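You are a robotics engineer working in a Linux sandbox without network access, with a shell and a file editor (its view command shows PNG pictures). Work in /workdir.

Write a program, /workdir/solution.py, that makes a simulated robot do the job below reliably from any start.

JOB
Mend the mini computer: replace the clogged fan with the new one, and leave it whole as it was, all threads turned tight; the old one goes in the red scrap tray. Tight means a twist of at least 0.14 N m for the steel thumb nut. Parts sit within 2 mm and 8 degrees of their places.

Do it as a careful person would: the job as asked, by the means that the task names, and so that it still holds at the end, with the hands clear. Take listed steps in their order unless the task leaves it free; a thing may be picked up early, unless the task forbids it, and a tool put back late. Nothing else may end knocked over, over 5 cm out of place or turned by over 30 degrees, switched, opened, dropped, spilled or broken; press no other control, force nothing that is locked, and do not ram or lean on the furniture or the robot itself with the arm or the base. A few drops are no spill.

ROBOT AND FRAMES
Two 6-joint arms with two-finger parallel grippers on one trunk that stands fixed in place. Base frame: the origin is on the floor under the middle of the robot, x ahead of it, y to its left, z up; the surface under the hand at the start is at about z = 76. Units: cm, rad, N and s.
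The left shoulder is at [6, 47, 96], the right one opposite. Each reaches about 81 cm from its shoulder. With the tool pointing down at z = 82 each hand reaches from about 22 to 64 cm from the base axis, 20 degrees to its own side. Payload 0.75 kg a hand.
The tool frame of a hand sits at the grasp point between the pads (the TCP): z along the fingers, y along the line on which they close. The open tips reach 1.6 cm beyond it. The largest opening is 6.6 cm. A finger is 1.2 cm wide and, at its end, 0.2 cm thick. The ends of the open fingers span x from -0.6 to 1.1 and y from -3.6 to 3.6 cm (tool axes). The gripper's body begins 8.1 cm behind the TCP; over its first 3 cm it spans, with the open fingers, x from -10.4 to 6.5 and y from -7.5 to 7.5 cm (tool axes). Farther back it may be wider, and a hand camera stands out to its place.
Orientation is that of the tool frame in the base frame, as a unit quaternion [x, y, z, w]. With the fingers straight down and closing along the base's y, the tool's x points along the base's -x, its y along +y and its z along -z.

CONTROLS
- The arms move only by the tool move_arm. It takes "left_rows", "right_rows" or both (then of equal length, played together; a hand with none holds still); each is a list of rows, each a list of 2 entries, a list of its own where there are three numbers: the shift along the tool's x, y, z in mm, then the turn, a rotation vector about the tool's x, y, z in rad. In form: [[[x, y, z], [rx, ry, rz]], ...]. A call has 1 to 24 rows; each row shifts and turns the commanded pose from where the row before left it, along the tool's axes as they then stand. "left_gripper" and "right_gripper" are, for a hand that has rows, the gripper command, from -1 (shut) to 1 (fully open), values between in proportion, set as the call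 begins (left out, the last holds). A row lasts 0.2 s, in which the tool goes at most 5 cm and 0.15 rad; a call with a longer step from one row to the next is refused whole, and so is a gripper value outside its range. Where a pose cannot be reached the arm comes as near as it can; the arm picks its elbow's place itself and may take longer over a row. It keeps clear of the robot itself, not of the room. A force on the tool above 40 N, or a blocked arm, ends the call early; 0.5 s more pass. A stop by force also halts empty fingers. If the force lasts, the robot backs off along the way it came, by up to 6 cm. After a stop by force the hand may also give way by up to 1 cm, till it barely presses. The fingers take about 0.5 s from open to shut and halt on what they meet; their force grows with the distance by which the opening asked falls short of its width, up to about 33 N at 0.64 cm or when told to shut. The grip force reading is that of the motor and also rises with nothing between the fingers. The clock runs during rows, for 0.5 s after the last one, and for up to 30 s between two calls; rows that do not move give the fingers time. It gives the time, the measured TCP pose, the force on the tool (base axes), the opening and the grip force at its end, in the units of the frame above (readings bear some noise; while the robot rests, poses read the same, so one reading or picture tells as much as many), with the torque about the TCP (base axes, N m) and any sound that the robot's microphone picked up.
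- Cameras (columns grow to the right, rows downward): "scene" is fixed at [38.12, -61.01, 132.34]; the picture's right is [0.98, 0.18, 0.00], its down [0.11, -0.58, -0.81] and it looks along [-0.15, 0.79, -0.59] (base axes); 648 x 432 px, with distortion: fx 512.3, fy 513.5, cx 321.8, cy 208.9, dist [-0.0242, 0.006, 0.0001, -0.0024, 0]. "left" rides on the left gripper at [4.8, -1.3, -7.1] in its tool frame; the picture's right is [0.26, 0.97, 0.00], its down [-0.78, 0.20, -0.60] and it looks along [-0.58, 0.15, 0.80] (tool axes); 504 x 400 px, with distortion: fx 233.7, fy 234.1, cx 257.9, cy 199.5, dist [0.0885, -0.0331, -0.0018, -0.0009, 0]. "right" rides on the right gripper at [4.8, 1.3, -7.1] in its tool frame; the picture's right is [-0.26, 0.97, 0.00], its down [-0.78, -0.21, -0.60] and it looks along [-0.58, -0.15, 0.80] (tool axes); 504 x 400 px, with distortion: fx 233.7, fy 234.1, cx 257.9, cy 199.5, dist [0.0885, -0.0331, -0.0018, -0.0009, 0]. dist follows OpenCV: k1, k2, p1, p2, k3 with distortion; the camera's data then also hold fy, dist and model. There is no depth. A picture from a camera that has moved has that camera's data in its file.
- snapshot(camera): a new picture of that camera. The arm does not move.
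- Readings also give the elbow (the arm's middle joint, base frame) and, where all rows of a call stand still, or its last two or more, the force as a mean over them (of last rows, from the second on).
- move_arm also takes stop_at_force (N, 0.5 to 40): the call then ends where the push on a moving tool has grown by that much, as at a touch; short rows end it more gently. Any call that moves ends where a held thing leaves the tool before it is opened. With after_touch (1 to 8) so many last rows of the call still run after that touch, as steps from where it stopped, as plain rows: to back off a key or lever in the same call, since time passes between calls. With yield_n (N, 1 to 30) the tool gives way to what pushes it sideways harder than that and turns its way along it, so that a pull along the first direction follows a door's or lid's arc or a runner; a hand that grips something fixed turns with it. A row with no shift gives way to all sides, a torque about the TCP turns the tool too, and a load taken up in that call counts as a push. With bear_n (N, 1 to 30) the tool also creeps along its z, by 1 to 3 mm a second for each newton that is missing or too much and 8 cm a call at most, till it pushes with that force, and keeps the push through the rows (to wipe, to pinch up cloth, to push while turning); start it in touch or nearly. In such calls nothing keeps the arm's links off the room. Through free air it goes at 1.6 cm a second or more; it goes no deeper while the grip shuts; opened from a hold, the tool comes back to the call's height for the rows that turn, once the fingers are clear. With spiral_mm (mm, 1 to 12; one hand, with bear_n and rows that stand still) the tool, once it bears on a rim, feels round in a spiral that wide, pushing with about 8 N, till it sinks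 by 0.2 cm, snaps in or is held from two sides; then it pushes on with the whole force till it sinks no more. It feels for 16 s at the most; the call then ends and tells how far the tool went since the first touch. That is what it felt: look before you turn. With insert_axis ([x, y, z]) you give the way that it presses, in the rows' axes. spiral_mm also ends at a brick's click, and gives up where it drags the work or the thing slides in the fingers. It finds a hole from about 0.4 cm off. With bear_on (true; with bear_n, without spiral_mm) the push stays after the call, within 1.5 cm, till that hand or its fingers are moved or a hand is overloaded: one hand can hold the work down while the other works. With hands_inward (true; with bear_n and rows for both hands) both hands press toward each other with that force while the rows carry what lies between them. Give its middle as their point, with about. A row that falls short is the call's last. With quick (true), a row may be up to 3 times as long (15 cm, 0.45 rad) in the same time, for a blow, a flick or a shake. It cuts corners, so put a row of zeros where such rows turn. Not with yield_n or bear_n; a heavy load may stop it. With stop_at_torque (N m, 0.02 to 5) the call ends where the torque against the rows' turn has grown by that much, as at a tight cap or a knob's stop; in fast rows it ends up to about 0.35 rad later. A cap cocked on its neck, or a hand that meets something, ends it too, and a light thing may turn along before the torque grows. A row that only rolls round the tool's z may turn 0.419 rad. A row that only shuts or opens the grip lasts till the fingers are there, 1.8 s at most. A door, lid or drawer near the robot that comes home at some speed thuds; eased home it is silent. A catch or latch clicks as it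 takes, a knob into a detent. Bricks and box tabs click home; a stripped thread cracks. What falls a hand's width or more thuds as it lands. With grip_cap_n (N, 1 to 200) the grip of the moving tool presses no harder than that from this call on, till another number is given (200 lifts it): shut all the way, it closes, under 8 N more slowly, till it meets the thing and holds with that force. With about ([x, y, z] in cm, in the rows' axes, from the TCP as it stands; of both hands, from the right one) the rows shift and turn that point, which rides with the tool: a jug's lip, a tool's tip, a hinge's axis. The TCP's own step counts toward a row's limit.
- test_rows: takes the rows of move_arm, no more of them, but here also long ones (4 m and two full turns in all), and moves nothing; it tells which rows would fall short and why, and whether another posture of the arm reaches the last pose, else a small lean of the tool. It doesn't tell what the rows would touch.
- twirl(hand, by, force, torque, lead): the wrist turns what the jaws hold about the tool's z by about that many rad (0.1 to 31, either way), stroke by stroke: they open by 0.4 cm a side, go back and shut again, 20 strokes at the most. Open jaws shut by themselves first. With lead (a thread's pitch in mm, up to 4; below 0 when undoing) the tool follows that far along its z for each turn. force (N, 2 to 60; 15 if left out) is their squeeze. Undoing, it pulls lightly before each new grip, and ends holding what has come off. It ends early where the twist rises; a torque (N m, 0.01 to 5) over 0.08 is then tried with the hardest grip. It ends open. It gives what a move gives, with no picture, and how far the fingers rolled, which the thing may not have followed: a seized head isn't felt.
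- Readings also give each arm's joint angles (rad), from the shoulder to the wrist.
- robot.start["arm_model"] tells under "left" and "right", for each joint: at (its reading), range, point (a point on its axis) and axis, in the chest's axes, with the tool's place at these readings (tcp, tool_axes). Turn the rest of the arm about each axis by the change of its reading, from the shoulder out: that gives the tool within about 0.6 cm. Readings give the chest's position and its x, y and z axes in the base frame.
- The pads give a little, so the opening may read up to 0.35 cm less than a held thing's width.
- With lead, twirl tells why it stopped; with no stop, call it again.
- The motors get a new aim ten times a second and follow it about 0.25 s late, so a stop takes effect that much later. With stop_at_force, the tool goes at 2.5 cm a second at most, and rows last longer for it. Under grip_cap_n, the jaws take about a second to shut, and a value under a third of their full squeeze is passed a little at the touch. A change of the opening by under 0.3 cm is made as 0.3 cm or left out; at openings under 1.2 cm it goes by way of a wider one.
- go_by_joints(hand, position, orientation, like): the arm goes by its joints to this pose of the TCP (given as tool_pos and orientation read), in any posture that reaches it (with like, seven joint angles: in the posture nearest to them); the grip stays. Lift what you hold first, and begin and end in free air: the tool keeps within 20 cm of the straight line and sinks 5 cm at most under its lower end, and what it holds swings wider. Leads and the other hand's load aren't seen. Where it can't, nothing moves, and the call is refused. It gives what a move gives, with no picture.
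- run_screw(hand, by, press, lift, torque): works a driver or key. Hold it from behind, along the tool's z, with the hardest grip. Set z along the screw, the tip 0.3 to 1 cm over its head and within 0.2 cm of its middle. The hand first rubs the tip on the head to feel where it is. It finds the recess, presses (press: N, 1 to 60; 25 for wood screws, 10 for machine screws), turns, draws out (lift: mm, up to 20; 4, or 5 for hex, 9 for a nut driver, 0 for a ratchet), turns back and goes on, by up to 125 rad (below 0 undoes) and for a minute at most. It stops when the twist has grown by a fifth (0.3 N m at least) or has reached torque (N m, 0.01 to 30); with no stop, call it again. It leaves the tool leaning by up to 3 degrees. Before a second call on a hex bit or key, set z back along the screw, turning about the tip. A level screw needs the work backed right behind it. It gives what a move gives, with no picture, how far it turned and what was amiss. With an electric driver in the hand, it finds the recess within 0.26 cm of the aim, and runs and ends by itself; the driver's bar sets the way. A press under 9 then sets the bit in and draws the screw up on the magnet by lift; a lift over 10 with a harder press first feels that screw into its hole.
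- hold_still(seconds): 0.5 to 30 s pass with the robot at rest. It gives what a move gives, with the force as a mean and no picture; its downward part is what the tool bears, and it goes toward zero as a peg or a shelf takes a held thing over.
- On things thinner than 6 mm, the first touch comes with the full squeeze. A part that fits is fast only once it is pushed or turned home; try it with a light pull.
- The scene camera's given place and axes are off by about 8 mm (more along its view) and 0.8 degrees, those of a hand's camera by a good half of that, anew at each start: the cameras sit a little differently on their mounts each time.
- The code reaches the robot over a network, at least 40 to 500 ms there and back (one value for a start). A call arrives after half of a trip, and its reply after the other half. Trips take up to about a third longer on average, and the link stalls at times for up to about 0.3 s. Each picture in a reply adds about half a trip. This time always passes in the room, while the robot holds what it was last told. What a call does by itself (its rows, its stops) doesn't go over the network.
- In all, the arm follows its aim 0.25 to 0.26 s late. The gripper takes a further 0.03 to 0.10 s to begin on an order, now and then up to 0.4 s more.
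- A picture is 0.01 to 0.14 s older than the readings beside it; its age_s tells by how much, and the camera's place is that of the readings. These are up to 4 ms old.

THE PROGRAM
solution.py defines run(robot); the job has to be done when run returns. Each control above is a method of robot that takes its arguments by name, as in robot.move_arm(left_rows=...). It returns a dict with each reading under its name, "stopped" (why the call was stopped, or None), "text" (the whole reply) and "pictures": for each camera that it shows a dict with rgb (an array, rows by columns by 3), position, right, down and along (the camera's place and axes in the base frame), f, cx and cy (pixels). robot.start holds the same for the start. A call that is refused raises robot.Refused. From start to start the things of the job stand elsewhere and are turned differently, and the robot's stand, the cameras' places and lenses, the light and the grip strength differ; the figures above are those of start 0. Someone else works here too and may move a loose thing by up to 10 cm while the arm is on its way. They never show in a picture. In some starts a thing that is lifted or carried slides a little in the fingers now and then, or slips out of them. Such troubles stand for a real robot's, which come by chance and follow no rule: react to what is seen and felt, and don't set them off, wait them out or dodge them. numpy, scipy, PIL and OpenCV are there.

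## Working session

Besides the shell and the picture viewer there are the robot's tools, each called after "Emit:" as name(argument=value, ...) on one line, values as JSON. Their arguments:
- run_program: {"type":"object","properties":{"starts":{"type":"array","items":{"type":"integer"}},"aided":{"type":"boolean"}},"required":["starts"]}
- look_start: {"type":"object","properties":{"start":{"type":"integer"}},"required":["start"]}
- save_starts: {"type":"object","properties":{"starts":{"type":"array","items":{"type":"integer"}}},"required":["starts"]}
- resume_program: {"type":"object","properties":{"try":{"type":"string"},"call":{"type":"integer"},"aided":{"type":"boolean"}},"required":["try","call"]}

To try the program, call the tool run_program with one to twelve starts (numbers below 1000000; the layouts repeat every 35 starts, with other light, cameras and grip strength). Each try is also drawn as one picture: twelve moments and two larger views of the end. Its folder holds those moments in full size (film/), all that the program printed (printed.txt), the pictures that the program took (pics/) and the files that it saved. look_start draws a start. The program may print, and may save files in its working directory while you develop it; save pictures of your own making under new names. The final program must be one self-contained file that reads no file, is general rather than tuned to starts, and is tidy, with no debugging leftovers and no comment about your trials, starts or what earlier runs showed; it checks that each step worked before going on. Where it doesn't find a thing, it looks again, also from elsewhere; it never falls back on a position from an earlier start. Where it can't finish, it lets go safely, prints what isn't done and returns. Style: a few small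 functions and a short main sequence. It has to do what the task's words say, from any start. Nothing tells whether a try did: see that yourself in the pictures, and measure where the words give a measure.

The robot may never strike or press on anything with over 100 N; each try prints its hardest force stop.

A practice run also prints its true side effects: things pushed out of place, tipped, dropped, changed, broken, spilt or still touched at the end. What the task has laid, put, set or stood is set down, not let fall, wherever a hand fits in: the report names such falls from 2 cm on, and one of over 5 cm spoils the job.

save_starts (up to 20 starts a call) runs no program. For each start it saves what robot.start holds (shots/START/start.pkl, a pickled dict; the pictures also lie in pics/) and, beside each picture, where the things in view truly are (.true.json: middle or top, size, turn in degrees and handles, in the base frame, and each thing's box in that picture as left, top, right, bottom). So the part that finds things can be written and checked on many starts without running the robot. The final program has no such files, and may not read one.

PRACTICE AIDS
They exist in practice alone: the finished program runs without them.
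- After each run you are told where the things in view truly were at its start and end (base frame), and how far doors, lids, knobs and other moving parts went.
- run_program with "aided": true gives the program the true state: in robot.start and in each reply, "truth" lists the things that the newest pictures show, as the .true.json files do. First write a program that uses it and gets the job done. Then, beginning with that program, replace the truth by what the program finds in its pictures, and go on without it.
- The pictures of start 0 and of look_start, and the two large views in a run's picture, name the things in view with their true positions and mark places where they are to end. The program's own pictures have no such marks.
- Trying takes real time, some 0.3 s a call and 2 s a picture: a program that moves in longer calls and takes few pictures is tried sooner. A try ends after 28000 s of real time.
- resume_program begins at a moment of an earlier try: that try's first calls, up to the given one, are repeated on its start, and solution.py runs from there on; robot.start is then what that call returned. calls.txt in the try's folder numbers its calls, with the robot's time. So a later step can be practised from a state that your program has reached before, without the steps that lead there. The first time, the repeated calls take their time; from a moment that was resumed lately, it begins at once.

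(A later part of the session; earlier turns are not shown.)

```bash
cd /workdir/dev; cat src/h_job.py; cat wrap.py
```

```text
# ---------------------------------------------------------------- the job

THREAD_TURN, THREAD_DEPTH = 38, .5
TIGHT = .14


def look_round(bench):
    """Find the things and the free parts of the top, and get to know both hands."""
    picture = bench.scene()
    bench.top.survey(picture, 200, [])
    for thing in bench.others():
        thing.lay(None)
    for thing in (bench.tray, bench.case, bench.new_fan):
        if not bench.spot(thing, picture):
            raise Trouble(f"the {thing.name} is not to be seen")
    for hand in sorted(bench.hands, key=lambda hand: hand is bench.nearest_hand(bench.case)):
        thing = bench.case if hand is bench.nearest_hand(bench.case) else min(
            (bench.case, bench.tray), key=lambda thing: norm(thing.place[:2] - hand.shoulder))
        for _ in bench.overlook(bench.use(hand), thing.place, 11):
            if hand.mount_score < .8:
                hand.calibrate()
            hand.grip(6.6)
            if hand.mount_score and hand.look(thing, [(thing.place, 0, 12)], bench.others(thing)):
                bench.top.survey(hand.view(), 30, bench.others())
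        if not hand.mount_score:
            raise Trouble(f"the {hand.side} camera does not see its fingers")
        for x in (42, 28):
            bench.travel(hand, on_table((x, 26 * hand.sign, 0), 18) @ grasp(0, 0))
            bench.top.survey(hand.view(), 42, bench.others())
    bench.home = bench.case.place
    bench.top.clear(bench.case, 2)


def places_near(bench, middle):
    """Places round a given one where the case has room, and how far from it they are."""
    shifts = np.array(list(itertools.product(range(-16, 17), range(-16, 17), np.arange(-10, 11) * .15)))
    room = bench.room(bench.case, middle + shifts)
    return middle + shifts[room > 0], (norm(shifts * [1, 1, 6], axis=1) - np.minimum(room, 2))[room > 0]


def shift_case(bench, places, costs):
    """Set the case at the cheapest of these places; tells whether a hand was fit to."""
    case = bench.case
    hand, hold = bench.choose(case, lambda hand, hold: bench.best_place(hand, case, hold, places, costs)[0])
    if hand:
        place = bench.best_place(hand, case, hold, places, costs)[1]
        bench.take(hand, case, hold)
        bench.set_down(hand, place)
    return hand is not None


def suits(bench, hand, places, spare):
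    """Where a hand reaches both studs from straight above, and the other hand one of them aslant."""
    studs = [places[:, :2] + end * STUD * np.c_[np.cos(places[:, 2]), np.sin(places[:, 2])] for end in (1, -1)]
    return ((norm(studs - hand.shoulder, axis=2).max(0) < 58.5 - spare)
            & (norm(studs - hand.partner.shoulder, axis=2).min(0) < 72 - spare))


def bring_case_near(bench):
    """Move the case if the working hand does not reach it well. That is the hand with more room to put things aside."""
    parking, _ = bench.free_places(bench.lid, lambda places: 0)
    hands = sorted(bench.hands, key=lambda hand: -(norm(parking[:, :2] - hand.shoulder, axis=1) < 56).sum())
    for hand in [bench.worker] if bench.worker else hands:
        places, costs = places_near(bench, bench.case.place)
        fit = suits(bench, hand, places, 2.5)
        if suits(bench, hand, bench.case.place[None], 0)[0] or shift_case(bench, places[fit], costs[fit]):
            bench.worker = hand
            return hand
    raise Trouble("the case cannot be brought within reach")


def nut_height(bench, nut):
    return THREAD_DEPTH * np.clip(bench.undone[nut] / THREAD_TURN, 0, 1)


def over_stud(bench, nut, height, along=.15):
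    """The tool's pose, in the case's frame, round a nut that is this high above the lid, with the lid in the camera's view."""
    for turn in (.4, 0, .8, -.4, 1.2):
        pose = raised(frame(nut.seat), height) @ grasp(.35, (nut.seat[0] < 0) * PI + bench.worker.sign * turn, along=along)
        if bench.worker.solve(bench.case.pose @ pose, roll=2.7) is not None:
            return pose
    raise Trouble("a nut is out of reach")


def pinch_nut(hand, nut):
    hand.grip(0)
    if not 1.7 < hand.opening < 2.3:
        nut.lay(place_of(hand.pose), LID_TOP, fallen=True)
        raise Trouble("the fingers missed the nut")


def come_to_nut(bench, nut):
    hand = bench.use(bring_case_near(bench))
    pose = over_stud(bench, nut, nut_height(bench, nut))
    hand.grip(3.6)
    bench.approach(hand, bench.case, pose, 1.7)
    hand.settle(bench.case.pose @ pose, .2, .5)
    pinch_nut(hand, nut)


def regrip(bench, nut, turn):
    """Let go of the nut, centre the hand on it anew and take it again, ready for a turn."""
    hand, case, height = bench.worker, bench.case, nut_height(bench, nut)
    pose = over_stud(bench, nut, height)
    hand.press(0)
    hand.grip(3.3)
    hand.roll(hand.roll_for(case.pose @ pose))
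    case.edges = np.vstack([SHUT_CASE, moved(NUT, np.add(nut.seat, [0, 0, height]))])
    try:
        bench.align(hand, case, pose, .17)
    finally:
        case.edges = SHUT_CASE
    hand.wind_up(turn)
    pinch_nut(hand, nut)


def turn_nut(bench, nut, by, press, twist, step=.41):
    """Turn a nut, bearing on it so that the case stays put. Tells whether that was ended by a twist of so many N m."""
    hand = bench.worker
    regrip(bench, nut, by)
    hand.press(press)
    start = hand.angles[5]
    try:
        return hand.roll(by, step, stop_at_torque=twist)
    finally:
        bench.undone[nut] += hand.spin * (hand.angles[5] - start)


def take_off_nut(bench, nut):
    if nut.place is not None:
        return
    come_to_nut(bench, nut)
    binds = 0
    for _ in range(14):
        if turn_nut(bench, nut, STROKE, min(7 + binds, 13), min(.05 + .01 * binds, .1)):
            binds += 1
            turn_nut(bench, nut, .4, 15, .4, .1)
        if bench.undone[nut] > THREAD_TURN + 3:
            regrip(bench, nut, 0)
            if lift_from_case(bench, nut, THREAD_DEPTH, 1):
                return bench.put_aside(bench.worker)
    raise Trouble("a nut does not come off")


def lift_from_case(bench, part, height, rise):
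    """Grip a part at a height over its seat and lift it; if the case comes along, set it down again."""
    hand, low, seat = bench.worker, bench.worker.pose, raised(frame(part.seat), height)
    bench.close_on(hand, part, bench.case.pose @ seat)
    hand.heard = ""
    for more in np.arange(.3, 3, .4):
        hand.go(raised(low, rise + more), .3, touching=True)
        risen = hand.pose[2, 3] - low[2, 3]
        if risen > rise:
            break
    if "pop" in hand.heard or hand.left_behind(bench.case, seat[:3, 3], risen):
        return True
    hand.go(low, .3, touching=True)
    hand.load = None
    return False


def take_off_lid(bench):
    if bench.lid.place is not None:
        return
    hand, case, lid = bench.use(bench.worker), bench.case, bench.lid
    pose = min((raised(hold, RIM) for hold in lid.grasps), key=lambda pose: bench.effort(hand, case.pose @ pose, case))
    hand.grip(6.6)
    bench.approach(hand, case, pose, 1.3)
    bench.align(hand, case, pose, .17)
    bench.close_on(hand, lid, raised(case.pose, RIM))
    case.edges = CLOGGED_CASE
    hand.settle(raised(hand.pose, 3.5), .3, .4)
    bench.put_aside(hand)


def plan_pull(bench):
    """Poses in the case's frame for the hand that pulls the fan and for the one that pinches a stud, well apart."""
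    case, worker, helper, options = bench.case, bench.worker, bench.worker.partner, []
    pulls = [grasp(SEAT + .35, yaw, tilt) for yaw in (PI / 2, -PI / 2) for tilt in (0, .25, -.25, .5, -.5)]
    pinches = [frame([end * STUD, 0, 3.6], [0, 0, yaw]) @ frame(turn=[0, PI + tilt, 0]) @ frame([-.38, 0, -1.1])
               for end in (1, -1) for yaw in np.arange(24) * PI / 12 for tilt in (.5, .65, .8, -.7, -.85, -1)]
    pulls, pinches = ([pose for pose in poses if hand.reaches(case.pose @ pose, raised(case.pose @ pose, 6))
                       and bench.clearance(hand, case.pose @ pose, 5, case) > .2] for hand, poses in ((worker, pulls), (helper, pinches)))
    for pull, pinch in itertools.product(pulls, pinches):
        middles, radii = helper.spheres(pinch, .5)
        apart = min((norm(middles[:, None] - others, axis=2) - radii[:, None] - sizes).min()
                    for others, sizes in (worker.spheres(raised(pull, rise), 4.8) for rise in (0, 2, 4, 6)))
        if apart > -.3:
            options.append((min(apart, .8) - norm(pull[:2, 2]) + .5 * min(pinch[2, 0], 0), pull, pinch))
    if not options:
        places, costs = places_near(bench, case.place)
        fit = suits(bench, worker, places, 2.5) & (np.abs(places[:, 2] - case.place[2]) > .4)
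        shift_case(bench, places[fit], costs[fit])
        raise Trouble("the hands could not both get at the case where it stood")
    return max(options, key=lambda option: option[0])[1:]


def pull_old_fan(bench):
    """The fan is a push fit, so one hand holds the case down by a stud while the other pulls."""
    case, worker = bench.case, bring_case_near(bench)
    helper, (pull, pinch) = worker.partner, plan_pull(bench)
    case.edges = CLOGGED_CASE
    bench.use(helper).grip(5)
    bench.approach(helper, case, pinch, 2.2)
    helper.grip(2.4)
    helper.settle(case.pose @ pinch, .2, .5)
    helper.grip(0)
    if helper.opening < .2:
        raise Trouble("the fingers missed the stud")
    helper.press(6)
    worker.grip(4.8)
    bench.approach(worker, case, pull, 3, 3)
    bench.align(worker, case, raised(pull, 1.2), .15)
    bench.align(worker, case, pull, .2)
    case.edges = EMPTY_CASE
    if not lift_from_case(bench, bench.old_fan, 0, 1.7):
        case.edges = CLOGGED_CASE
        raise Trouble("the old fan does not come out")
    worker.go(raised(worker.pose, 3))
    helper.relax()
    helper.grip(1.6)
    helper.go(raised(helper.pose @ frame([0, 0, -2]), .7), .5)
    helper.go(helper.pose @ frame([0, 0, -7]))
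    bench.rest(helper)


def scrap_old_fan(bench):
    fan, tray = bench.old_fan, bench.tray

    def into_tray(hand, hold):
        places = tray.place + np.outer(np.arange(24), [0, 0, PI / 12])
        return bench.best_place(hand, fan, hold, places, np.zeros(24), .4)

    if fan.place is None:
        pull_old_fan(bench)
    for _ in range(5):
        if fan.place is not None and tray.distance(fan.pose[:3, 3]) == 0:
            return
        hand = next((hand for hand in bench.hands if hand.load), None)
        if hand is None:
            hand, hold = bench.choose(fan, lambda hand, hold: into_tray(hand, hold)[0])
            if hand:
                bench.take(hand, fan, hold)
        place = hand and into_tray(hand, inv(hand.in_hand))[1]
        if place is None:
            bench.pass_on(fan, bench.nearest_hand(tray))
            continue
        pose = frame([0, 0, .4], [0, 0, place[2] - tray.place[2]])
        bench.approach(hand, tray, pose @ inv(hand.in_hand), 3)
        bench.set_down(hand, place_of(tray.pose @ pose), .4)
    raise Trouble("the old fan does not get to the tray")


def take_upright(bench, thing, fits=lambda hold: True):
    """Take a thing from straight above with the working hand, passing it nearer first if need be."""
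    for _ in range(4):
        hand, hold = bench.choose(thing, lambda hand, hold: 0 if hand is bench.worker and hold[2, 2] < -.999 and fits(hold) else np.inf)
        if hand:
            return bench.take(hand, thing, hold)
        bench.pass_on(thing, bench.worker)
    raise Trouble(f"the {thing.name} does not get within reach")


def fit_new_fan(bench):
    hand, case, fan = bench.worker, bench.case, bench.new_fan
    take_upright(bench, fan)
    seats = [frame([0, 0, SEAT], [0, 0, quarter * PI / 2]) for quarter in range(4)]
    seat = min((seat for seat in seats if abs((seat @ inv(hand.in_hand))[0, 1]) > .7),
               key=lambda seat: abs(hand.roll_for(case.pose @ seat @ inv(hand.in_hand)) + hand.spin * hand.angles[5]))
    bench.approach(hand, case, seat @ inv(hand.in_hand), 3.3)
    for _ in range(3):
        hand.check_load()
        bench.align(hand, case, raised(seat, 1.4) @ inv(hand.in_hand), .15)
        bench.align(hand, case, raised(seat, .7) @ inv(hand.in_hand), .1)
        hand.heard = ""
        hand.go(case.pose @ seat @ inv(hand.in_hand), .25, touching=True)
        for force in (12, 18, 22, 26, 29, 32):
            hand.press(force)
            if "snap" in hand.heard:
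                case.edges = WALLS
                return bench.release(hand, 4.5)
        hand.press(0)
    raise Trouble("the new fan does not snap in")


def search_pattern(spacing):
    """Offsets in rings round a point."""
    return [np.zeros(2)] + [ring * spacing * np.array([np.cos(a), np.sin(a)]) for ring in (1, 2) for a in np.arange(6 * ring) * PI * 5 / (3 * ring)]


def put_on_lid(bench):
    """The held lid hides the case, so it is lined up crosswise and rolled back; then it tries for the studs, a little apart each time."""
    hand, case, lid = bench.worker, bench.case, bench.lid
    case.edges = WALLS
    bench.travel(hand, case.pose @ raised(lid.grasps[int(abs(hand.roll_for(case.pose @ lid.grasps[0])) > PI / 2)], 8))
    bench.find(hand, case)
    take_upright(bench, lid, lambda hold: hand.solve(case.pose @ raised(hold, RIM), roll=2.9) is not None)

    def holding(offset, height):
        return frame([*offset, height]) @ inv(hand.in_hand)

    turn = -1.25 * np.sign(hand.spin * hand.solve(case.pose @ holding((0, 0), RIM))[5])
    across = frame(turn=[0, 0, -turn])
    case.edges = CASE_ENDS
    bench.align(hand, case, holding((0, 0), STUD_TOP + 1.2) @ across, .3)
    for offset in search_pattern(.14):
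        hand.check_load()
        bench.align(hand, case, holding(offset, STUD_TOP + .6) @ across, .08)
        hand.roll(hand.roll_for(case.pose @ holding(offset, STUD_TOP + .6)))
        for depth in (-.1, .4, .9):
            hand.go(case.pose @ holding(offset, STUD_TOP - depth), .25, touching=True)
            ends = apply(hand.check_load(), [[STUD, 0, 0], [-STUD, 0, 0]])[:, 2] - TABLE
            if ends.max() > STUD_TOP - depth + .45:
                break
        else:
            hand.go(raised(hand.pose, RIM - .2 - ends.mean()), .3, touching=True)
            case.edges = SHUT_CASE
            return bench.release(hand, 4)
        hand.relax()
        hand.settle(raised(hand.pose, STUD_TOP + .6 - ends.min()), .2, .3)
        hand.roll(turn)
    raise Trouble("the lid does not go over the studs")


def put_on_nut(bench, nut):
    hand, case = bring_case_near(bench), bench.case
    bench.undone[nut] = THREAD_TURN
    take_upright(bench, nut)
    hand.check_load()

    def holding(offset, height):
        pose = frame([*offset, 0]) @ over_stud(bench, nut, height - LID_TOP, 0)
        return pose @ frame([0, 0, 1.95] - hand.in_hand[:3, 3])

    bench.approach(hand, case, holding((0, 0), STUD_TOP), 1.5)
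    for tries, offset in enumerate(search_pattern(.15)):
        hand.check_load()
        bench.align(hand, case, holding(offset, STUD_TOP + .35), .08)
        hand.go(case.pose @ holding(offset, STUD_TOP - .55), .25, touching=True)
        hand.press(6)
        hand.roll(.25)
        hand.roll(-.25)
        hand.look(case)
        if hand.check_load()[2, 3] < TABLE + STUD_TOP - .4 + .008 * tries:
            hand.load = None
            return hand.relax()
        hand.relax()
        hand.go(raised(hand.pose, .5), .3)
    raise Trouble("a nut does not go on its stud")


def screw_on_nut(bench, nut):
    """Run the nut down in strokes. Where it binds, turn it slowly under a hard press till the twist is well over tight."""
    hand, binds = bench.worker, 0
    (come_to_nut if nut.place is None else put_on_nut)(bench, nut)
    for _ in range(16):
        press, step = (13, .2) if bench.undone[nut] < 1.3 * STROKE else (8, .41)
        if not turn_nut(bench, nut, -STROKE, press, .05, step):
            continue
        seated = bench.undone[nut] < 3
        if turn_nut(bench, nut, -.5, min(15 + 3 * binds, 24), max(1.45 - .1 * binds, 1.1) * TIGHT, .05):
            if seated:
                hand.grip(3.6)
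                return hand.settle(raised(hand.pose, 4), .5, 1)
            turn_nut(bench, nut, 2, 13, .1)
        binds += seated
    raise Trouble("a nut does not get tight")


def put_case_back(bench):
    shift = bench.case.place - bench.home
    if norm(shift[:2]) > 4 or abs(shift[2]) > .45:
        if not shift_case(bench, *places_near(bench, bench.home)):
            raise Trouble("the case cannot be put back")


def let_go(bench):
    """After trouble: note what has slipped away, and lift the empty hands clear."""
    for hand in bench.hands:
        if hand.load and abs(hand.opening - hand.load.size[1]) > .6:
            hand.load.lay(place_of(hand.pose @ hand.in_hand), fallen=True)
            hand.load = None
        if hand.load is None and hand.pose[2, 3] < TABLE + 10:
            hand.relax()
            hand.grip(hand.opening + 1)
            hand.go(raised(hand.pose @ frame([0, 0, -3]), 3), 1)


def tidy_up(bench):
    """Put aside what is still held, and what has fallen unless it lies flat on the table or back on its seat."""
    for hand in bench.hands:
        if hand.load:
            bench.put_aside(bench.use(hand))
    for thing in bench.others():
        if thing.fallen:
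            hand = bench.use(bench.nearest_hand(thing))
            hand.grip(6.6)
            next(bench.overlook(hand, thing.place, 9))
            bench.find(hand, thing)
            flat = norm(thing.lie[1:]) < .12
            if flat and thing.seat and norm((apply(inv(bench.case.pose), thing.pose[:3, 3]) - thing.seat) * [1, 1, .4]) < .4:
                thing.lay(None)
            elif flat and thing.lie[0] < .8:
                thing.lay(thing.place, .4 * (bench.tray.distance(raised(thing.pose, .5)[:3, 3]) == 0))
            else:
                hand, hold = bench.choose(thing, lambda hand, hold: 0)
                if hand is None:
                    raise Trouble(f"the {thing.name} lies where no hand gets at it")
                top = apply(thing.pose, thing.corners()[::2])[:, 2].max() - TABLE
                bench.take(hand, thing, hold)
                hand.go(on_table(place_of(hand.pose @ hand.in_hand), top) @ inv(hand.in_hand), .3, touching=True)
                bench.put_aside(hand)


def attempt(bench, step, *arguments):
    """Do a step, starting it again after trouble. Tells whether it worked."""
    for tries in range(7):
        try:
            if tries:
                let_go(bench)
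                tidy_up(bench)
            step(bench, *arguments)
            return True
        except (Trouble, bench.robot.Refused) as trouble:
            print(f"{step.__name__.replace('_', ' ')}: {trouble}")
    return False


def withdraw(bench):
    for hand in bench.hands:
        bench.rest(hand)


def run(robot):
    bench = Bench(robot)
    first, second = bench.nuts
    steps = [(look_round,), (take_off_nut, first), (take_off_nut, second), (take_off_lid,), (scrap_old_fan,),
             (fit_new_fan,), (put_on_lid,), (screw_on_nut, first), (screw_on_nut, second), (put_case_back,)]
    while steps and attempt(bench, *steps[0]):
        del steps[0]
    if steps:
        print("Not done:", ", ".join(step[0].__name__.replace("_", " ") for step in steps))
        attempt(bench, let_go)
    attempt(bench, withdraw)
"""Dev harness: logging, truth errors, checkpoints."""
import sys,pickle,os,time,functools,traceback
sys.path.insert(0,'/workdir/dev')
import sol
from sol import *
from dbg import draw
G=dict(n=0,t=0,truth=[],depth=0,looks=[],reply=None)
LOG=None
def log(*a):
    print('%4d %6.1f '%(G['n'],G['t'])+'  '*G['depth']+' '.join(str(np.round(x,2)) if isinstance(x,(np.ndarray,float)) else str(x) for x in a),file=LOG,flush=True)
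class Proxy:
    def __init__(s,r): s.r=r;s.start=r.start;s.Refused=r.Refused
    def __getattr__(s,name):
        f=getattr(s.r,name)
        def g(**k):
            G['n']+=1
            try: r=f(**k)
            except s.Refused as e: log('REFUSED',name,e);raise
            if name=='hold_still': log('hold',k)
            G['t']=r.get('t',G['t']) or G['t']
            if 'truth' in r and name=='snapshot': G['truth']=r['truth']
            if name!='snapshot': G['reply']=r
            h=[l for l in r['text'].split('\n') if 'heard' in l]
            if h or r['stopped']: log('!!',name,h,r['stopped'],[k for k in r if 'heard' in k or 'sound' in k])
            return r
        return g
NAMES={'case':'mini computer case','lid':'vented lid','nut':'steel thumb nut','old fan':'clogged fan','new fan':'new fan','tray':'red scrap tray'}
def tr(thing,pose):
    t=[x for x in G['truth'] if x['name']==NAMES[thing.name] and 'centre' in x]
    if not t: return None
    t=min(t,key=lambda x:norm(np.array(x['centre'][:2])-pose[:2,3]))
    return t
def err(thing,pose):
    t=tr(thing,pose)
    if not t: return ''
    d=pose[:3,3]-[*t['centre'][:2],t['foot_top_z'][0]]
    return 'err %s %.1f tilt %s'%(np.round(d,2),np.degrees(wrap(place_of(pose)[2]-np.radians(t['yaw']),thing.period or 1e-9)),t['tilt'])
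last={}
def keep(cls,name):
    f=getattr(cls,name)
    def g(*a,**k):
        last[name]=r=f(*a,**k);return r
    setattr(cls,name,g)
def save_pic(p,M,T,text):
    os.makedirs('v',exist_ok=True)
    cv2.imwrite('v/%04d.jpg'%G['n'],draw(p,M,T,2,text='%d %s'%(G['n'],text)),[1,85])
    G['looks'].append((G['n'],text,{k:v for k,v in p.shot.items() if k!='rgb'},p.camera,T,G['truth']))
def score_of(p,M,T):
    px,n,way,w,seen=p.find_edges(M,T,1.5)
    return w@np.exp(-.5*(way/.7)**2)/max(seen.sum(),.4*p.faces(M,inv(T)[:3,3]).sum()+1),seen.sum()
def nm(x):
    return x.side if isinstance(x,Hand) else x.name if isinstance(x,Thing) else x if isinstance(x,(int,float,str)) else np.round(x[:3,3],2) if isinstance(x,np.ndarray) and x.shape==(4,4) else np.round(x,2) if isinstance(x,np.ndarray) and x.size<4 else ''
def trace(owner,name,after=None):
    f=getattr(owner,name)
    @functools.wraps(f)
    def g(*a,**k):
        if not after: log(name,*[nm(x) for x in a])
        G['depth']+=1
        try: r=f(*a,**k)
        finally: G['depth']-=1
        if after: after(r,*a,**k)
        return r
    setattr(owner,name,g)
def after_look(r,hand,thing,*a,**k):
    p=last['view'];T=inv(hand.pose@hand.mount)@thing.pose;s,n=score_of(p,thing.edges,T)
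    log('look',hand.side,thing.name,bool(r),'s %.2f n %d'%(s,n),thing.place,thing.lie if thing.fallen else '',err(thing,thing.pose),'tool',(inv(thing.pose)@hand.pose)[:3,3])
    save_pic(p,thing.edges,T,'%s %.2f'%(thing.name,s))
def after_load(r,hand,*a,**k):
    p=last['view'];T=inv(hand.mount)@hand.in_hand;s,n=score_of(p,hand.load.edges,T)
    log('load',hand.side,hand.load.name,'s %.2f n %d'%(s,n),hand.in_hand[:3,3],'at',r[:3,3],'tilt %.1f'%np.degrees(np.arccos(min(1,r[2,2]))),err(hand.load,r))
    save_pic(p,hand.load.edges,T,'held %s %.2f'%(hand.load.name,s))
def force(h): r=G['reply'];return r[h.side+'_ft_force'][2]
def install():
    keep(Hand,'view')
    def record(name):
        f=getattr(Hand,name)
        def g(h,*a,**k):
            import copy
            r,h.robot=h.robot,None;h.partner.robot=None;st=copy.deepcopy((h,a));h.robot=h.partner.robot=r
            out=f(h,*a,**k);st[0].angles=h.angles.copy();G.setdefault('calls',[]).append((G['n'],name,*st));return out
        setattr(Hand,name,g)
    record('look');record('check_load');record('left_behind')
    trace(Hand,'left_behind',lambda r,*a:log('left_behind',r,a[-1]))
    trace(Hand,'look',after_look);trace(Hand,'check_load',after_load)
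    trace(Hand,'calibrate',lambda r,h:log('calibrate',h.side,h.mount_score,h.mount[:3,3]))
    trace(Arm,'press',lambda r,h,f:log('press',h.side,f,'F',force(h),'z %.2f'%h.pose[2,3]))
    trace(Arm,'grip',lambda r,h,f:log('grip',h.side,f,h.opening))
    trace(Arm,'roll',lambda r,h,f,*a,**k:log('roll',h.side,float(f),r,'tw %.3f'%G['reply'][h.side+'_wrist_torque'][2],'F',force(h),'q6 %.2f'%h.angles[5],'z %.2f'%h.pose[2,3]))
    for owner,names in ((Bench,'rest find approach take set_down park pass_on release spot'),(sol,'turn_nut lift_from_case shift_case bring_case_near take_upright let_go tidy_up plan_pull pull_old_fan put_on_nut')):
        for n in names.split():
            if hasattr(owner,n): trace(owner,n)
    go,send=Arm.go,Arm.send
    def go2(h,goal,step=2.5,touching=False):
        rec=dict(side=h.side,n=G['n'],start=h.angles.copy(),was=h.wanted.copy(),aim0=h.aim.copy(),slack=h.slack.copy(),touching=touching,load=h.load and h.load.name,step=step)
        try: go(h,goal,step,touching)
        finally: rec.update(end=h.angles.copy(),wanted=h.wanted.copy(),aims=last.get('aims'),J=h.chain(h.angles)[1]);G.setdefault('gos',[]).append(rec)
    rows=Arm.rows
    def rows2(h,aims): last['aims']=np.array(aims);return rows(h,aims)
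    Arm.go,Arm.rows=go2,rows2
    f=sol.attempt
    def attempt(bench,step,*a):
        G['step']=G.get('step',-1)+1
        if G['step']<G.get('skip',0): return True
        if G['step']>=G.get('until',99): raise SystemExit
        robot=bench.robot;bench.robot=None
        for h in bench.hands:h.robot=None
        os.makedirs('ck',exist_ok=True);pickle.dump((bench,G['n']),open('ck/%d.pkl'%G['step'],'wb'))
        bench.robot=robot
        for h in bench.hands:h.robot=robot
        log('=== STEP',G['step'],step.__name__);G.setdefault('marks',[]).append('%d:%d'%(G['step'],G['n']))
        return f(bench,step,*a)
    sol.attempt=attempt
    sol.print=lambda *a:(print(G['n'],*a),log('PRINT',*a))
def main(robot,resume=None,until=99,fix=None):
    global LOG
    LOG=open('log.txt','w');install();robot=Proxy(robot);G['until']=until;t0=time.process_time()
    if resume:
        bench,G['n']=pickle.load(open('/workdir/runs/%s/ck/%d.pkl'%resume,'rb'));G['skip']=resume[1]
        bench.robot=robot
        for h in bench.hands:h.robot=robot
        if fix: fix(bench)
        sol.Bench.__new__=lambda cls,*a:bench;sol.Bench.__init__=lambda *a:None
    try: sol.run(robot)
    except SystemExit: pass
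    except Exception: traceback.print_exc(limit=-4,file=sys.stdout);log(traceback.format_exc())
    finally:
        pickle.dump(G['looks'],open('looks.pkl','wb'));pickle.dump(G.get('gos'),open('gos.pkl','wb'));pickle.dump(G.get('calls'),open('calls.pkl','wb'))
        print('calls',G['n'],'t',G['t'],'cpu %.0f'%(time.process_time()-t0),' '.join(G.get('marks',[])))
```

```bash
cd /workdir; ls runs | tail -15; ls runs/039_start28; grep -v "  look\|  press\|  roll\|  grip" runs/039_start28/log.txt | sed -n '1,200p' | cut -c1-170 | awk '$1>=380' | head -90
```

```text
038_start21
038_start3
038_start7
039_start1
039_start12
039_start14
039_start21
039_start22
039_start23
039_start25
039_start28
039_start29
039_start6
039_start7
039_start8
calls.pkl
calls.txt
ck
film
film.png
gos.pkl
log.txt
looks.pkl
pics
printed.txt
solution.py
v
 388  638.7 approach  right case [ 0.   -0.4   3.17] 3.3
 392  649.3   find  right case
 397  653.8 load right new fan s 0.86 n 53 [ 0.36 -0.01  1.79] at [41.13 -9.3  80.66] tilt 0.6 err [ 0.13 -0.4  -0.14] 0.2 tilt 1
 399  656.3 look right case True s 0.86 n 161 [40.93 -9.09  1.32]  err [ 0.03 -0.39  0.  ] 0.6 tilt 0 tool [-0.14 -0.25  4.52]
 401  658.2 look right case True s 0.85 n 164 [40.91 -9.08  1.32]  err [ 0.01 -0.38  0.  ] 0.6 tilt 0 tool [ 0.02 -0.37  4.69]
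 403  660.3 look right case True s 0.84 n 161 [40.87 -9.05  1.32]  err [-0.03 -0.35  0.  ] 0.6 tilt 0 tool [-0.04 -0.3   4.1 ]
 405  662.1 look right case True s 0.84 n 163 [40.86 -9.03  1.32]  err [-0.04 -0.33  0.  ] 0.7 tilt 0 tool [-0.05 -0.5   3.95]
 407  664.0 look right case True s 0.81 n 144 [40.93 -8.99  1.32]  err [ 0.03 -0.29  0.  ] 0.6 tilt 0 tool [ 0.05 -0.14  3.89]
 409  665.8 look right case True s 0.83 n 163 [40.93 -9.08  1.32]  err [ 0.03 -0.38  0.  ] 0.6 tilt 0 tool [-0.06 -0.58  3.82]
 411  667.7 look right case True s 0.85 n 163 [40.92 -9.11  1.32]  err [ 0.02 -0.41  0.  ] 0.5 tilt 0 tool [ 0.32 -0.39  4.68]
 413  671.7 press right 12 F 8.8 z 79.48
 414  672.7 press right 18 F 16.5 z 79.44
 415  673.7 press right 22 F 19.7 z 79.36
 416  674.6 press right 26 F 20.9 z 79.27
 417  675.6 press right 29 F 22.5 z 79.39
 418  676.6 press right 32 F 28.1 z 79.39
 419  677.8 press right 0 F 0.3 z 79.88
 420  677.8 load right new fan s 0.60 n 53 [ 0.35 -0.    1.71] at [41.01 -8.92 78.17] tilt 2.1 err [ 0.11 -0.32 -0.03] 0.6 tilt 1
 422  680.2 look right case True s 0.87 n 159 [40.88 -9.08  1.32]  err [-0.02 -0.38  0.  ] 0.6 tilt 0 tool [ 0.05 -0.29  4.18]
 424  682.1 look right case True s 0.83 n 166 [40.84 -9.04  1.32]  err [-0.06 -0.34  0.  ] 0.8 tilt 0 tool [ 0.07 -0.64  4.75]
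 426  684.0 look right case True s 0.88 n 141 [40.85 -9.01  1.32]  err [-0.05 -0.31  0.  ] 0.7 tilt 0 tool [-0.21 -0.23  4.33]
 428  685.8 look right case True s 0.87 n 161 [40.85 -9.09  1.32]  err [-0.05 -0.39  0.  ] 0.6 tilt 0 tool [-0.1  -0.32  4.3 ]
 430  687.8 look right case True s 0.85 n 163 [40.82 -9.02  1.32]  err [-0.08 -0.32  0.  ] 0.9 tilt 0 tool [ 0.16 -0.4   4.74]
 432  689.9 look right case True s 0.83 n 165 [40.81 -9.05  1.33]  err [-0.09 -0.35  0.  ] 0.9 tilt 0 tool [ 0.02 -0.44  3.89]
 434  693.5 press right 12 F 6.6 z 79.13
 435  694.5 press right 18 F 12.5 z 79.08
 436  695.5 press right 22 F 15.8 z 79.00
 437  696.5 press right 26 F 20.4 z 79.00
 438  697.7 press right 29 F 20.5 z 79.03
 439  698.6 press right 32 F 20.3 z 79.07
 440  699.8 press right 0 F -1.1 z 79.69
 441  699.8 load right new fan s 0.66 n 53 [0.37 0.01 1.62] at [40.87 -8.89 78.08] tilt 1.6 err [ 0.07 -0.19  0.08] 0.9 tilt 2
 443  702.5 look right case True s 0.78 n 169 [40.66 -9.21  1.33]  err [-0.04 -0.31  0.  ] 1.1 tilt 0 tool [ 0.4  -0.88  4.91]
 445  704.6 look right case True s 0.84 n 165 [40.73 -9.2   1.33]  err [ 0.03 -0.3   0.  ] 1.0 tilt 0 tool [-0.   -0.57  4.62]
 447  706.4 look right case True s 0.84 n 160 [40.71 -9.24  1.33]  err [ 0.01 -0.34  0.  ] 1.0 tilt 0 tool [-0.08 -0.44  4.06]
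 449  708.2 look right case True s 0.85 n 162 [40.72 -9.23  1.33]  err [ 0.02 -0.33  0.  ] 1.0 tilt 0 tool [ 0.08 -0.48  4.45]
 451  710.3 look right case True s 0.85 n 173 [40.75 -9.19  1.33]  err [ 0.05 -0.29  0.  ] 1.0 tilt 0 tool [-0.21 -0.44  3.66]
 453  712.2 look right case True s 0.84 n 171 [40.74 -9.15  1.33]  err [ 0.04 -0.25  0.  ] 1.0 tilt 0 tool [-0.09 -0.43  3.65]
 455  715.5 press right 12 F 7.2 z 79.12
 456  716.4 press right 18 F 13.7 z 78.99
 457  717.4 press right 22 F 16.7 z 78.99
 458  718.4 press right 26 F 18.7 z 78.98
 459  719.4 press right 29 F 22.3 z 78.98
 460  720.4 press right 32 F 25.2 z 78.98
 461  721.5 press right 0 F -0.9 z 79.43
 461  721.5 PRINT fit new fan: the new fan does not snap in
 461  721.5 let_go 
 461  721.5 tidy_up 
 461  721.5   rest  left
 461  721.5   park  right 
 475  745.7     set_down  right [ 47. -18.   0.]
 476  745.7       load right new fan s 0.74 n 53 [ 0.36 -0.01  1.75] at [ 46.65 -18.12  79.21] tilt 2.3 err [ 0.05 -0.22 -0.09] 1.3 tilt 4
 478  749.7       release  right 3.5
 482  754.1 take_upright  new fan
 482  754.1   take  right new fan [-0.38  0.    1.88]
 482  754.1     rest  left
 483  755.5     approach  right new fan [-0.38  0.    1.88] 1.32
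 484  757.3       find  right new fan
 494  767.8 approach  right case [ 0.01 -0.34  3.37] 3.3
 499  779.7   find  right case
 503  783.2 load right new fan s 0.81 n 53 [ 0.41 -0.01  1.95] at [40.56 -9.55 80.75] tilt 0.1 err [ 0.16 -0.35 -0.15] 0.4 tilt 1
 505  785.5 look right case True s 0.85 n 164 [40.62 -9.35  1.32]  err [ 0.02 -0.35  0.  ] 0.6 tilt 0 tool [-0.15 -0.25  4.9 ]
 507  787.4 look right case True s 0.86 n 165 [40.61 -9.32  1.32]  err [ 0.01 -0.32  0.  ] 0.5 tilt 0 tool [-0.17 -0.35  4.83]
 509  789.3 look right case True s 0.85 n 163 [40.6  -9.35  1.32]  err [-0.   -0.35  0.  ] 0.4 tilt 0 tool [-0.07 -0.3   4.87]
 511  791.1 look right case True s 0.84 n 166 [40.57 -9.35  1.32]  err [-0.03 -0.35  0.  ] 0.5 tilt 0 tool [ 0.02 -0.52  4.86]
 513  793.4 look right case True s 0.82 n 146 [40.6  -9.29  1.32]  err [ 0.   -0.29  0.  ] 0.5 tilt 0 tool [-0.11 -0.2   3.92]
 515  795.3 look right case True s 0.83 n 164 [40.58 -9.29  1.32]  err [-0.02 -0.29  0.  ] 0.4 tilt 0 tool [-0.11 -0.56  4.05]
 517  797.2 look right case True s 0.73 n 168 [40.35 -9.45  1.32]  err [-0.25 -0.45  0.  ] 0.5 tilt 0 tool [ 0.29 -0.34  3.89]
 519  799.1 look right case True s 0.84 n 163 [40.47 -9.25  1.32]  err [-0.13 -0.25  0.  ] 0.5 tilt 0 tool [ 0.08 -0.45  4.47]
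 521  801.0 look right case True s 0.81 n 164 [40.55 -9.22  1.32]  err [-0.05 -0.22  0.  ] 0.4 tilt 0 tool [-0.2  -0.29  3.82]
 523  804.3 press right 12 F 11.4 z 79.63
 524  805.3 press right 18 F 14.1 z 79.59
 525  806.3 press right 22 F 17.0 z 79.46
 526  807.3 press right 26 F 23.8 z 79.46
 527  808.2 press right 29 F 23.3 z 79.50
 528  809.2 press right 32 F 28.2 z 79.50
 529  810.4 press right 0 F -0.4 z 80.11
 530  810.4 load right new fan s 0.63 n 53 [0.41 0.   1.83] at [40.5  -9.04 78.27] tilt 1.1 err [-0.   -0.24  0.07] 0.6 tilt 3
 532  812.8 look right case True s 0.85 n 165 [40.5  -9.41  1.31]  err [-0.   -0.31  0.  ] 0.2 tilt 0 tool [ 0.3  -0.52  4.83]
 534  814.7 look right case True s 0.83 n 169 [40.54 -9.39  1.31]  err [ 0.04 -0.29  0.  ] 0.3 tilt 0 tool [ 0.09 -0.65  5.11]
 536  816.7 look right case True s 0.84 n 162 [40.55 -9.36  1.31]  err [ 0.05 -0.26  0.  ] 0.2 tilt 0 tool [-0.02 -0.36  4.5 ]
 538  818.8 look right case True s 0.81 n 168 [40.54 -9.28  1.31]  err [ 0.04 -0.18  0.  ] 0.2 tilt 0 tool [-0.14 -0.35  3.78]
 540  820.7 look right case True s 0.82 n 170 [40.57 -9.27  1.31]  err [ 0.07 -0.17  0.  ] 0.2 tilt 0 tool [-0.34 -0.36  3.79]
```

```bash
cd /workdir; cat runs/039_start28/log.txt | cut -c1-150 | awk '$1>=540 && $1<=665' | grep -v "grip\|rest" | head -90
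```

```text
 540  820.7 look right case True s 0.82 n 170 [40.57 -9.27  1.31]  err [ 0.07 -0.17  0.  ] 0.2 tilt 0 tool [-0.34 -0.36  3.79]
 542  822.6 look right case True s 0.82 n 160 [40.51 -9.25  1.31]  err [ 0.01 -0.15  0.  ] 0.2 tilt 0 tool [-0.22 -0.29  3.81]
 544  824.6 look right case True s 0.84 n 174 [40.51 -9.29  1.32]  err [ 0.01 -0.19  0.  ] 0.4 tilt 0 tool [-0.23 -0.43  3.81]
 546  826.7 look right case True s 0.83 n 158 [40.52 -9.22  1.31]  err [ 0.02 -0.12  0.  ] 0.2 tilt 0 tool [-0.17 -0.38  3.84]
 548  830.0 press right 12 F 8.8 z 79.20
 549  831.0 press right 18 F 14.0 z 79.24
 550  832.0 press right 22 F 15.3 z 79.20
 551  832.9 press right 26 F 20.6 z 79.24
 552  833.9 press right 29 F 21.1 z 79.23
 553  834.9 press right 32 F 24.8 z 79.19
 554  836.1 press right 0 F 0.7 z 79.80
 555  836.1 load right new fan s 0.66 n 52 [0.42 0.   1.7 ] at [40.65 -9.12 78.11] tilt 2.3 err [ 0.05 -0.22  0.21] 0.3 tilt 3
 557  838.8 look right case True s 0.85 n 163 [40.48 -9.42  1.31]  err [-0.02 -0.22  0.  ] 0.2 tilt 0 tool [ 0.2  -0.44  4.39]
 559  840.7 look right case True s 0.82 n 166 [40.49 -9.41  1.31]  err [-0.01 -0.21  0.  ] 0.3 tilt 0 tool [ 0.12 -0.67  4.72]
 561  842.7 look right case True s 0.86 n 161 [40.52 -9.44  1.31]  err [ 0.02 -0.24  0.  ] 0.3 tilt 0 tool [-0.24 -0.41  4.27]
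 563  844.5 look right case True s 0.83 n 165 [40.49 -9.41  1.32]  err [-0.01 -0.21  0.  ] 0.4 tilt 0 tool [ 0.05 -0.62  4.52]
 565  846.6 look right case True s 0.85 n 175 [40.51 -9.37  1.31]  err [ 0.01 -0.17  0.  ] 0.3 tilt 0 tool [-0.08 -0.47  3.85]
 567  850.1 press right 12 F 11.2 z 79.45
 568  851.0 press right 18 F 15.5 z 79.32
 569  852.0 press right 22 F 18.3 z 79.40
 570  853.0 press right 26 F 21.7 z 79.40
 571  854.0   !! move_arm ['heard: snap'] None ['heard']
 571  854.0 press right 29 F 22.4 z 79.28
 571  854.0 release  right 4.5
 572  855.2   press right 0 F -0.7 z 79.28
 576  861.1 === STEP 6 put_on_lid
 577  865.0 find  right case
 578  865.0   look right case True s 0.77 n 185 [40.58 -9.53  1.31]  err [ 0.18 -0.33  0.  ] 0.1 tilt 0 tool [ 0.73 -0.05  9.95]
 578  865.0 take_upright  lid 
 578  865.0   take  right lid [-0.38  0.    1.9 ]
 579  867.3     approach  right lid [-0.38  0.    1.9 ] 1.1
 583  874.9       find  right lid
 584  874.9         look right lid True s 0.91 n 243 [ 26.24 -30.84  -1.03]  err [ 0.34 -0.14 -0.  ] 1.0 tilt 0 tool [-0.28 -0.2   6.97]
 586  878.6       look right lid True s 0.84 n 236 [ 26.18 -30.82  -1.03]  err [ 0.28 -0.12 -0.  ] 1.2 tilt 0 tool [-0.33 -0.83  3.22]
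 592  886.7       look right lid True s 0.84 n 234 [ 26.16 -30.77  -1.03]  err [ 0.26 -0.07  0.  ] 1.2 tilt 0 tool [-0.38 -0.68  2.76]
 594  888.8       look right lid True s 0.83 n 240 [ 26.19 -30.77  -1.02]  err [ 0.29 -0.07  0.  ] 1.3 tilt 0 tool [-0.36 -0.37  2.87]
 596  890.6       look right lid True s 0.83 n 240 [ 26.2  -30.8   -1.03]  err [ 0.3 -0.1 -0. ] 1.2 tilt 0 tool [-0.36 -0.19  2.95]
 598  892.7     look right lid True s 0.81 n 236 [ 26.18 -30.81  -1.03]  err [ 0.28 -0.11  0.  ] 1.2 tilt 0 tool [-0.43  0.13  2.04]
 608  910.0 look right case False s 0.12 n 57 [40.58 -9.53  1.31]  err [-2.92 -0.43  0.  ] -31.9 tilt 0 tool [-0.35 -0.01  7.33]
 608  910.0 PRINT put on lid: the case is out of sight
 608  910.0 let_go 
 608  910.0 tidy_up 
 608  910.0   park  right 
 615  923.8     set_down  right [ 27.   -30.     5.76]
 616  923.8       load right lid s 0.90 n 211 [0.48 0.   1.91] at [ 26.52 -30.4   79.64] tilt 1.9 err [ 0.32 -0.1   0.44] 0.6 tilt 3
 618  928.6       release  right 3.3
 619  929.6         press right 0 F -7.9 z 77.99
 623  933.9       look right lid True s 0.91 n 238 [ 26.26 -30.11  -0.51]  err [ 0.36 -0.11  0.  ] 0.5 tilt 0 tool [-0.62 -0.16  5.11]
 626  940.6 find  right case
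 627  940.6   look right case True s 0.64 n 209 [43.66 -9.44  1.86]  err [ 0.16 -0.34  0.  ] -0.3 tilt 0 tool [1.2  2.62 5.56]
 627  940.6 take_upright  lid 
 627  940.6   take  right lid [-0.38  0.    1.9 ]
 628  942.8     approach  right lid [-0.38  0.    1.9 ] 1.1
 635  954.7       find  right lid
 636  954.7         look right lid True s 0.94 n 240 [ 26.27 -30.17  -0.52]  err [ 0.37 -0.17  0.  ] 0.2 tilt 0 tool [-0.62 -0.44  6.96]
 638  958.4       look right lid True s 0.90 n 231 [ 26.24 -30.14  -0.52]  err [ 0.34 -0.14  0.  ] 0.0 tilt 0 tool [-0.91 -0.81  3.04]
 643  964.9       look right lid True s 0.90 n 238 [ 26.19 -30.16  -0.52]  err [ 0.29 -0.16 -0.  ] 0.0 tilt 0 tool [-0.53 -0.07  3.11]
 645  966.9     look right lid True s 0.89 n 233 [ 26.17 -30.17  -0.53]  err [ 0.27 -0.17 -0.  ] -0.1 tilt 0 tool [-0.52 -0.12  2.01]
 647  968.8     look right lid True s 0.89 n 232 [ 26.16 -30.16  -0.52]  err [ 0.26 -0.06 -0.  ] 0.1 tilt 0 tool [-0.56 -0.31  1.89]
 649  970.5     look right lid True s 0.88 n 233 [ 26.15 -30.2   -0.52]  err [ 0.25 -0.1  -0.  ] -0.0 tilt 0 tool [-0.48 -0.18  1.78]
 651  972.3     look right lid True s 0.87 n 231 [ 26.13 -30.21  -0.52]  err [ 0.23 -0.11 -0.  ] 0.1 tilt 0 tool [-0.53 -0.31  1.86]
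 653  974.1     look right lid True s 0.89 n 234 [ 26.12 -30.22  -0.52]  err [ 0.22 -0.12 -0.  ] 0.1 tilt 0 tool [-0.43 -0.04  1.86]
 662  991.2 look right case False s 0.13 n 54 [43.66 -9.44  1.86]  err [-2.64 -1.84  0.  ] -33.3 tilt 0 tool [-0.75  0.04  6.25]
 662  991.2 PRINT put on lid: the case is out of sight
 662  991.2 let_go 
 662  991.2 tidy_up 
 662  991.2   park  right 
```

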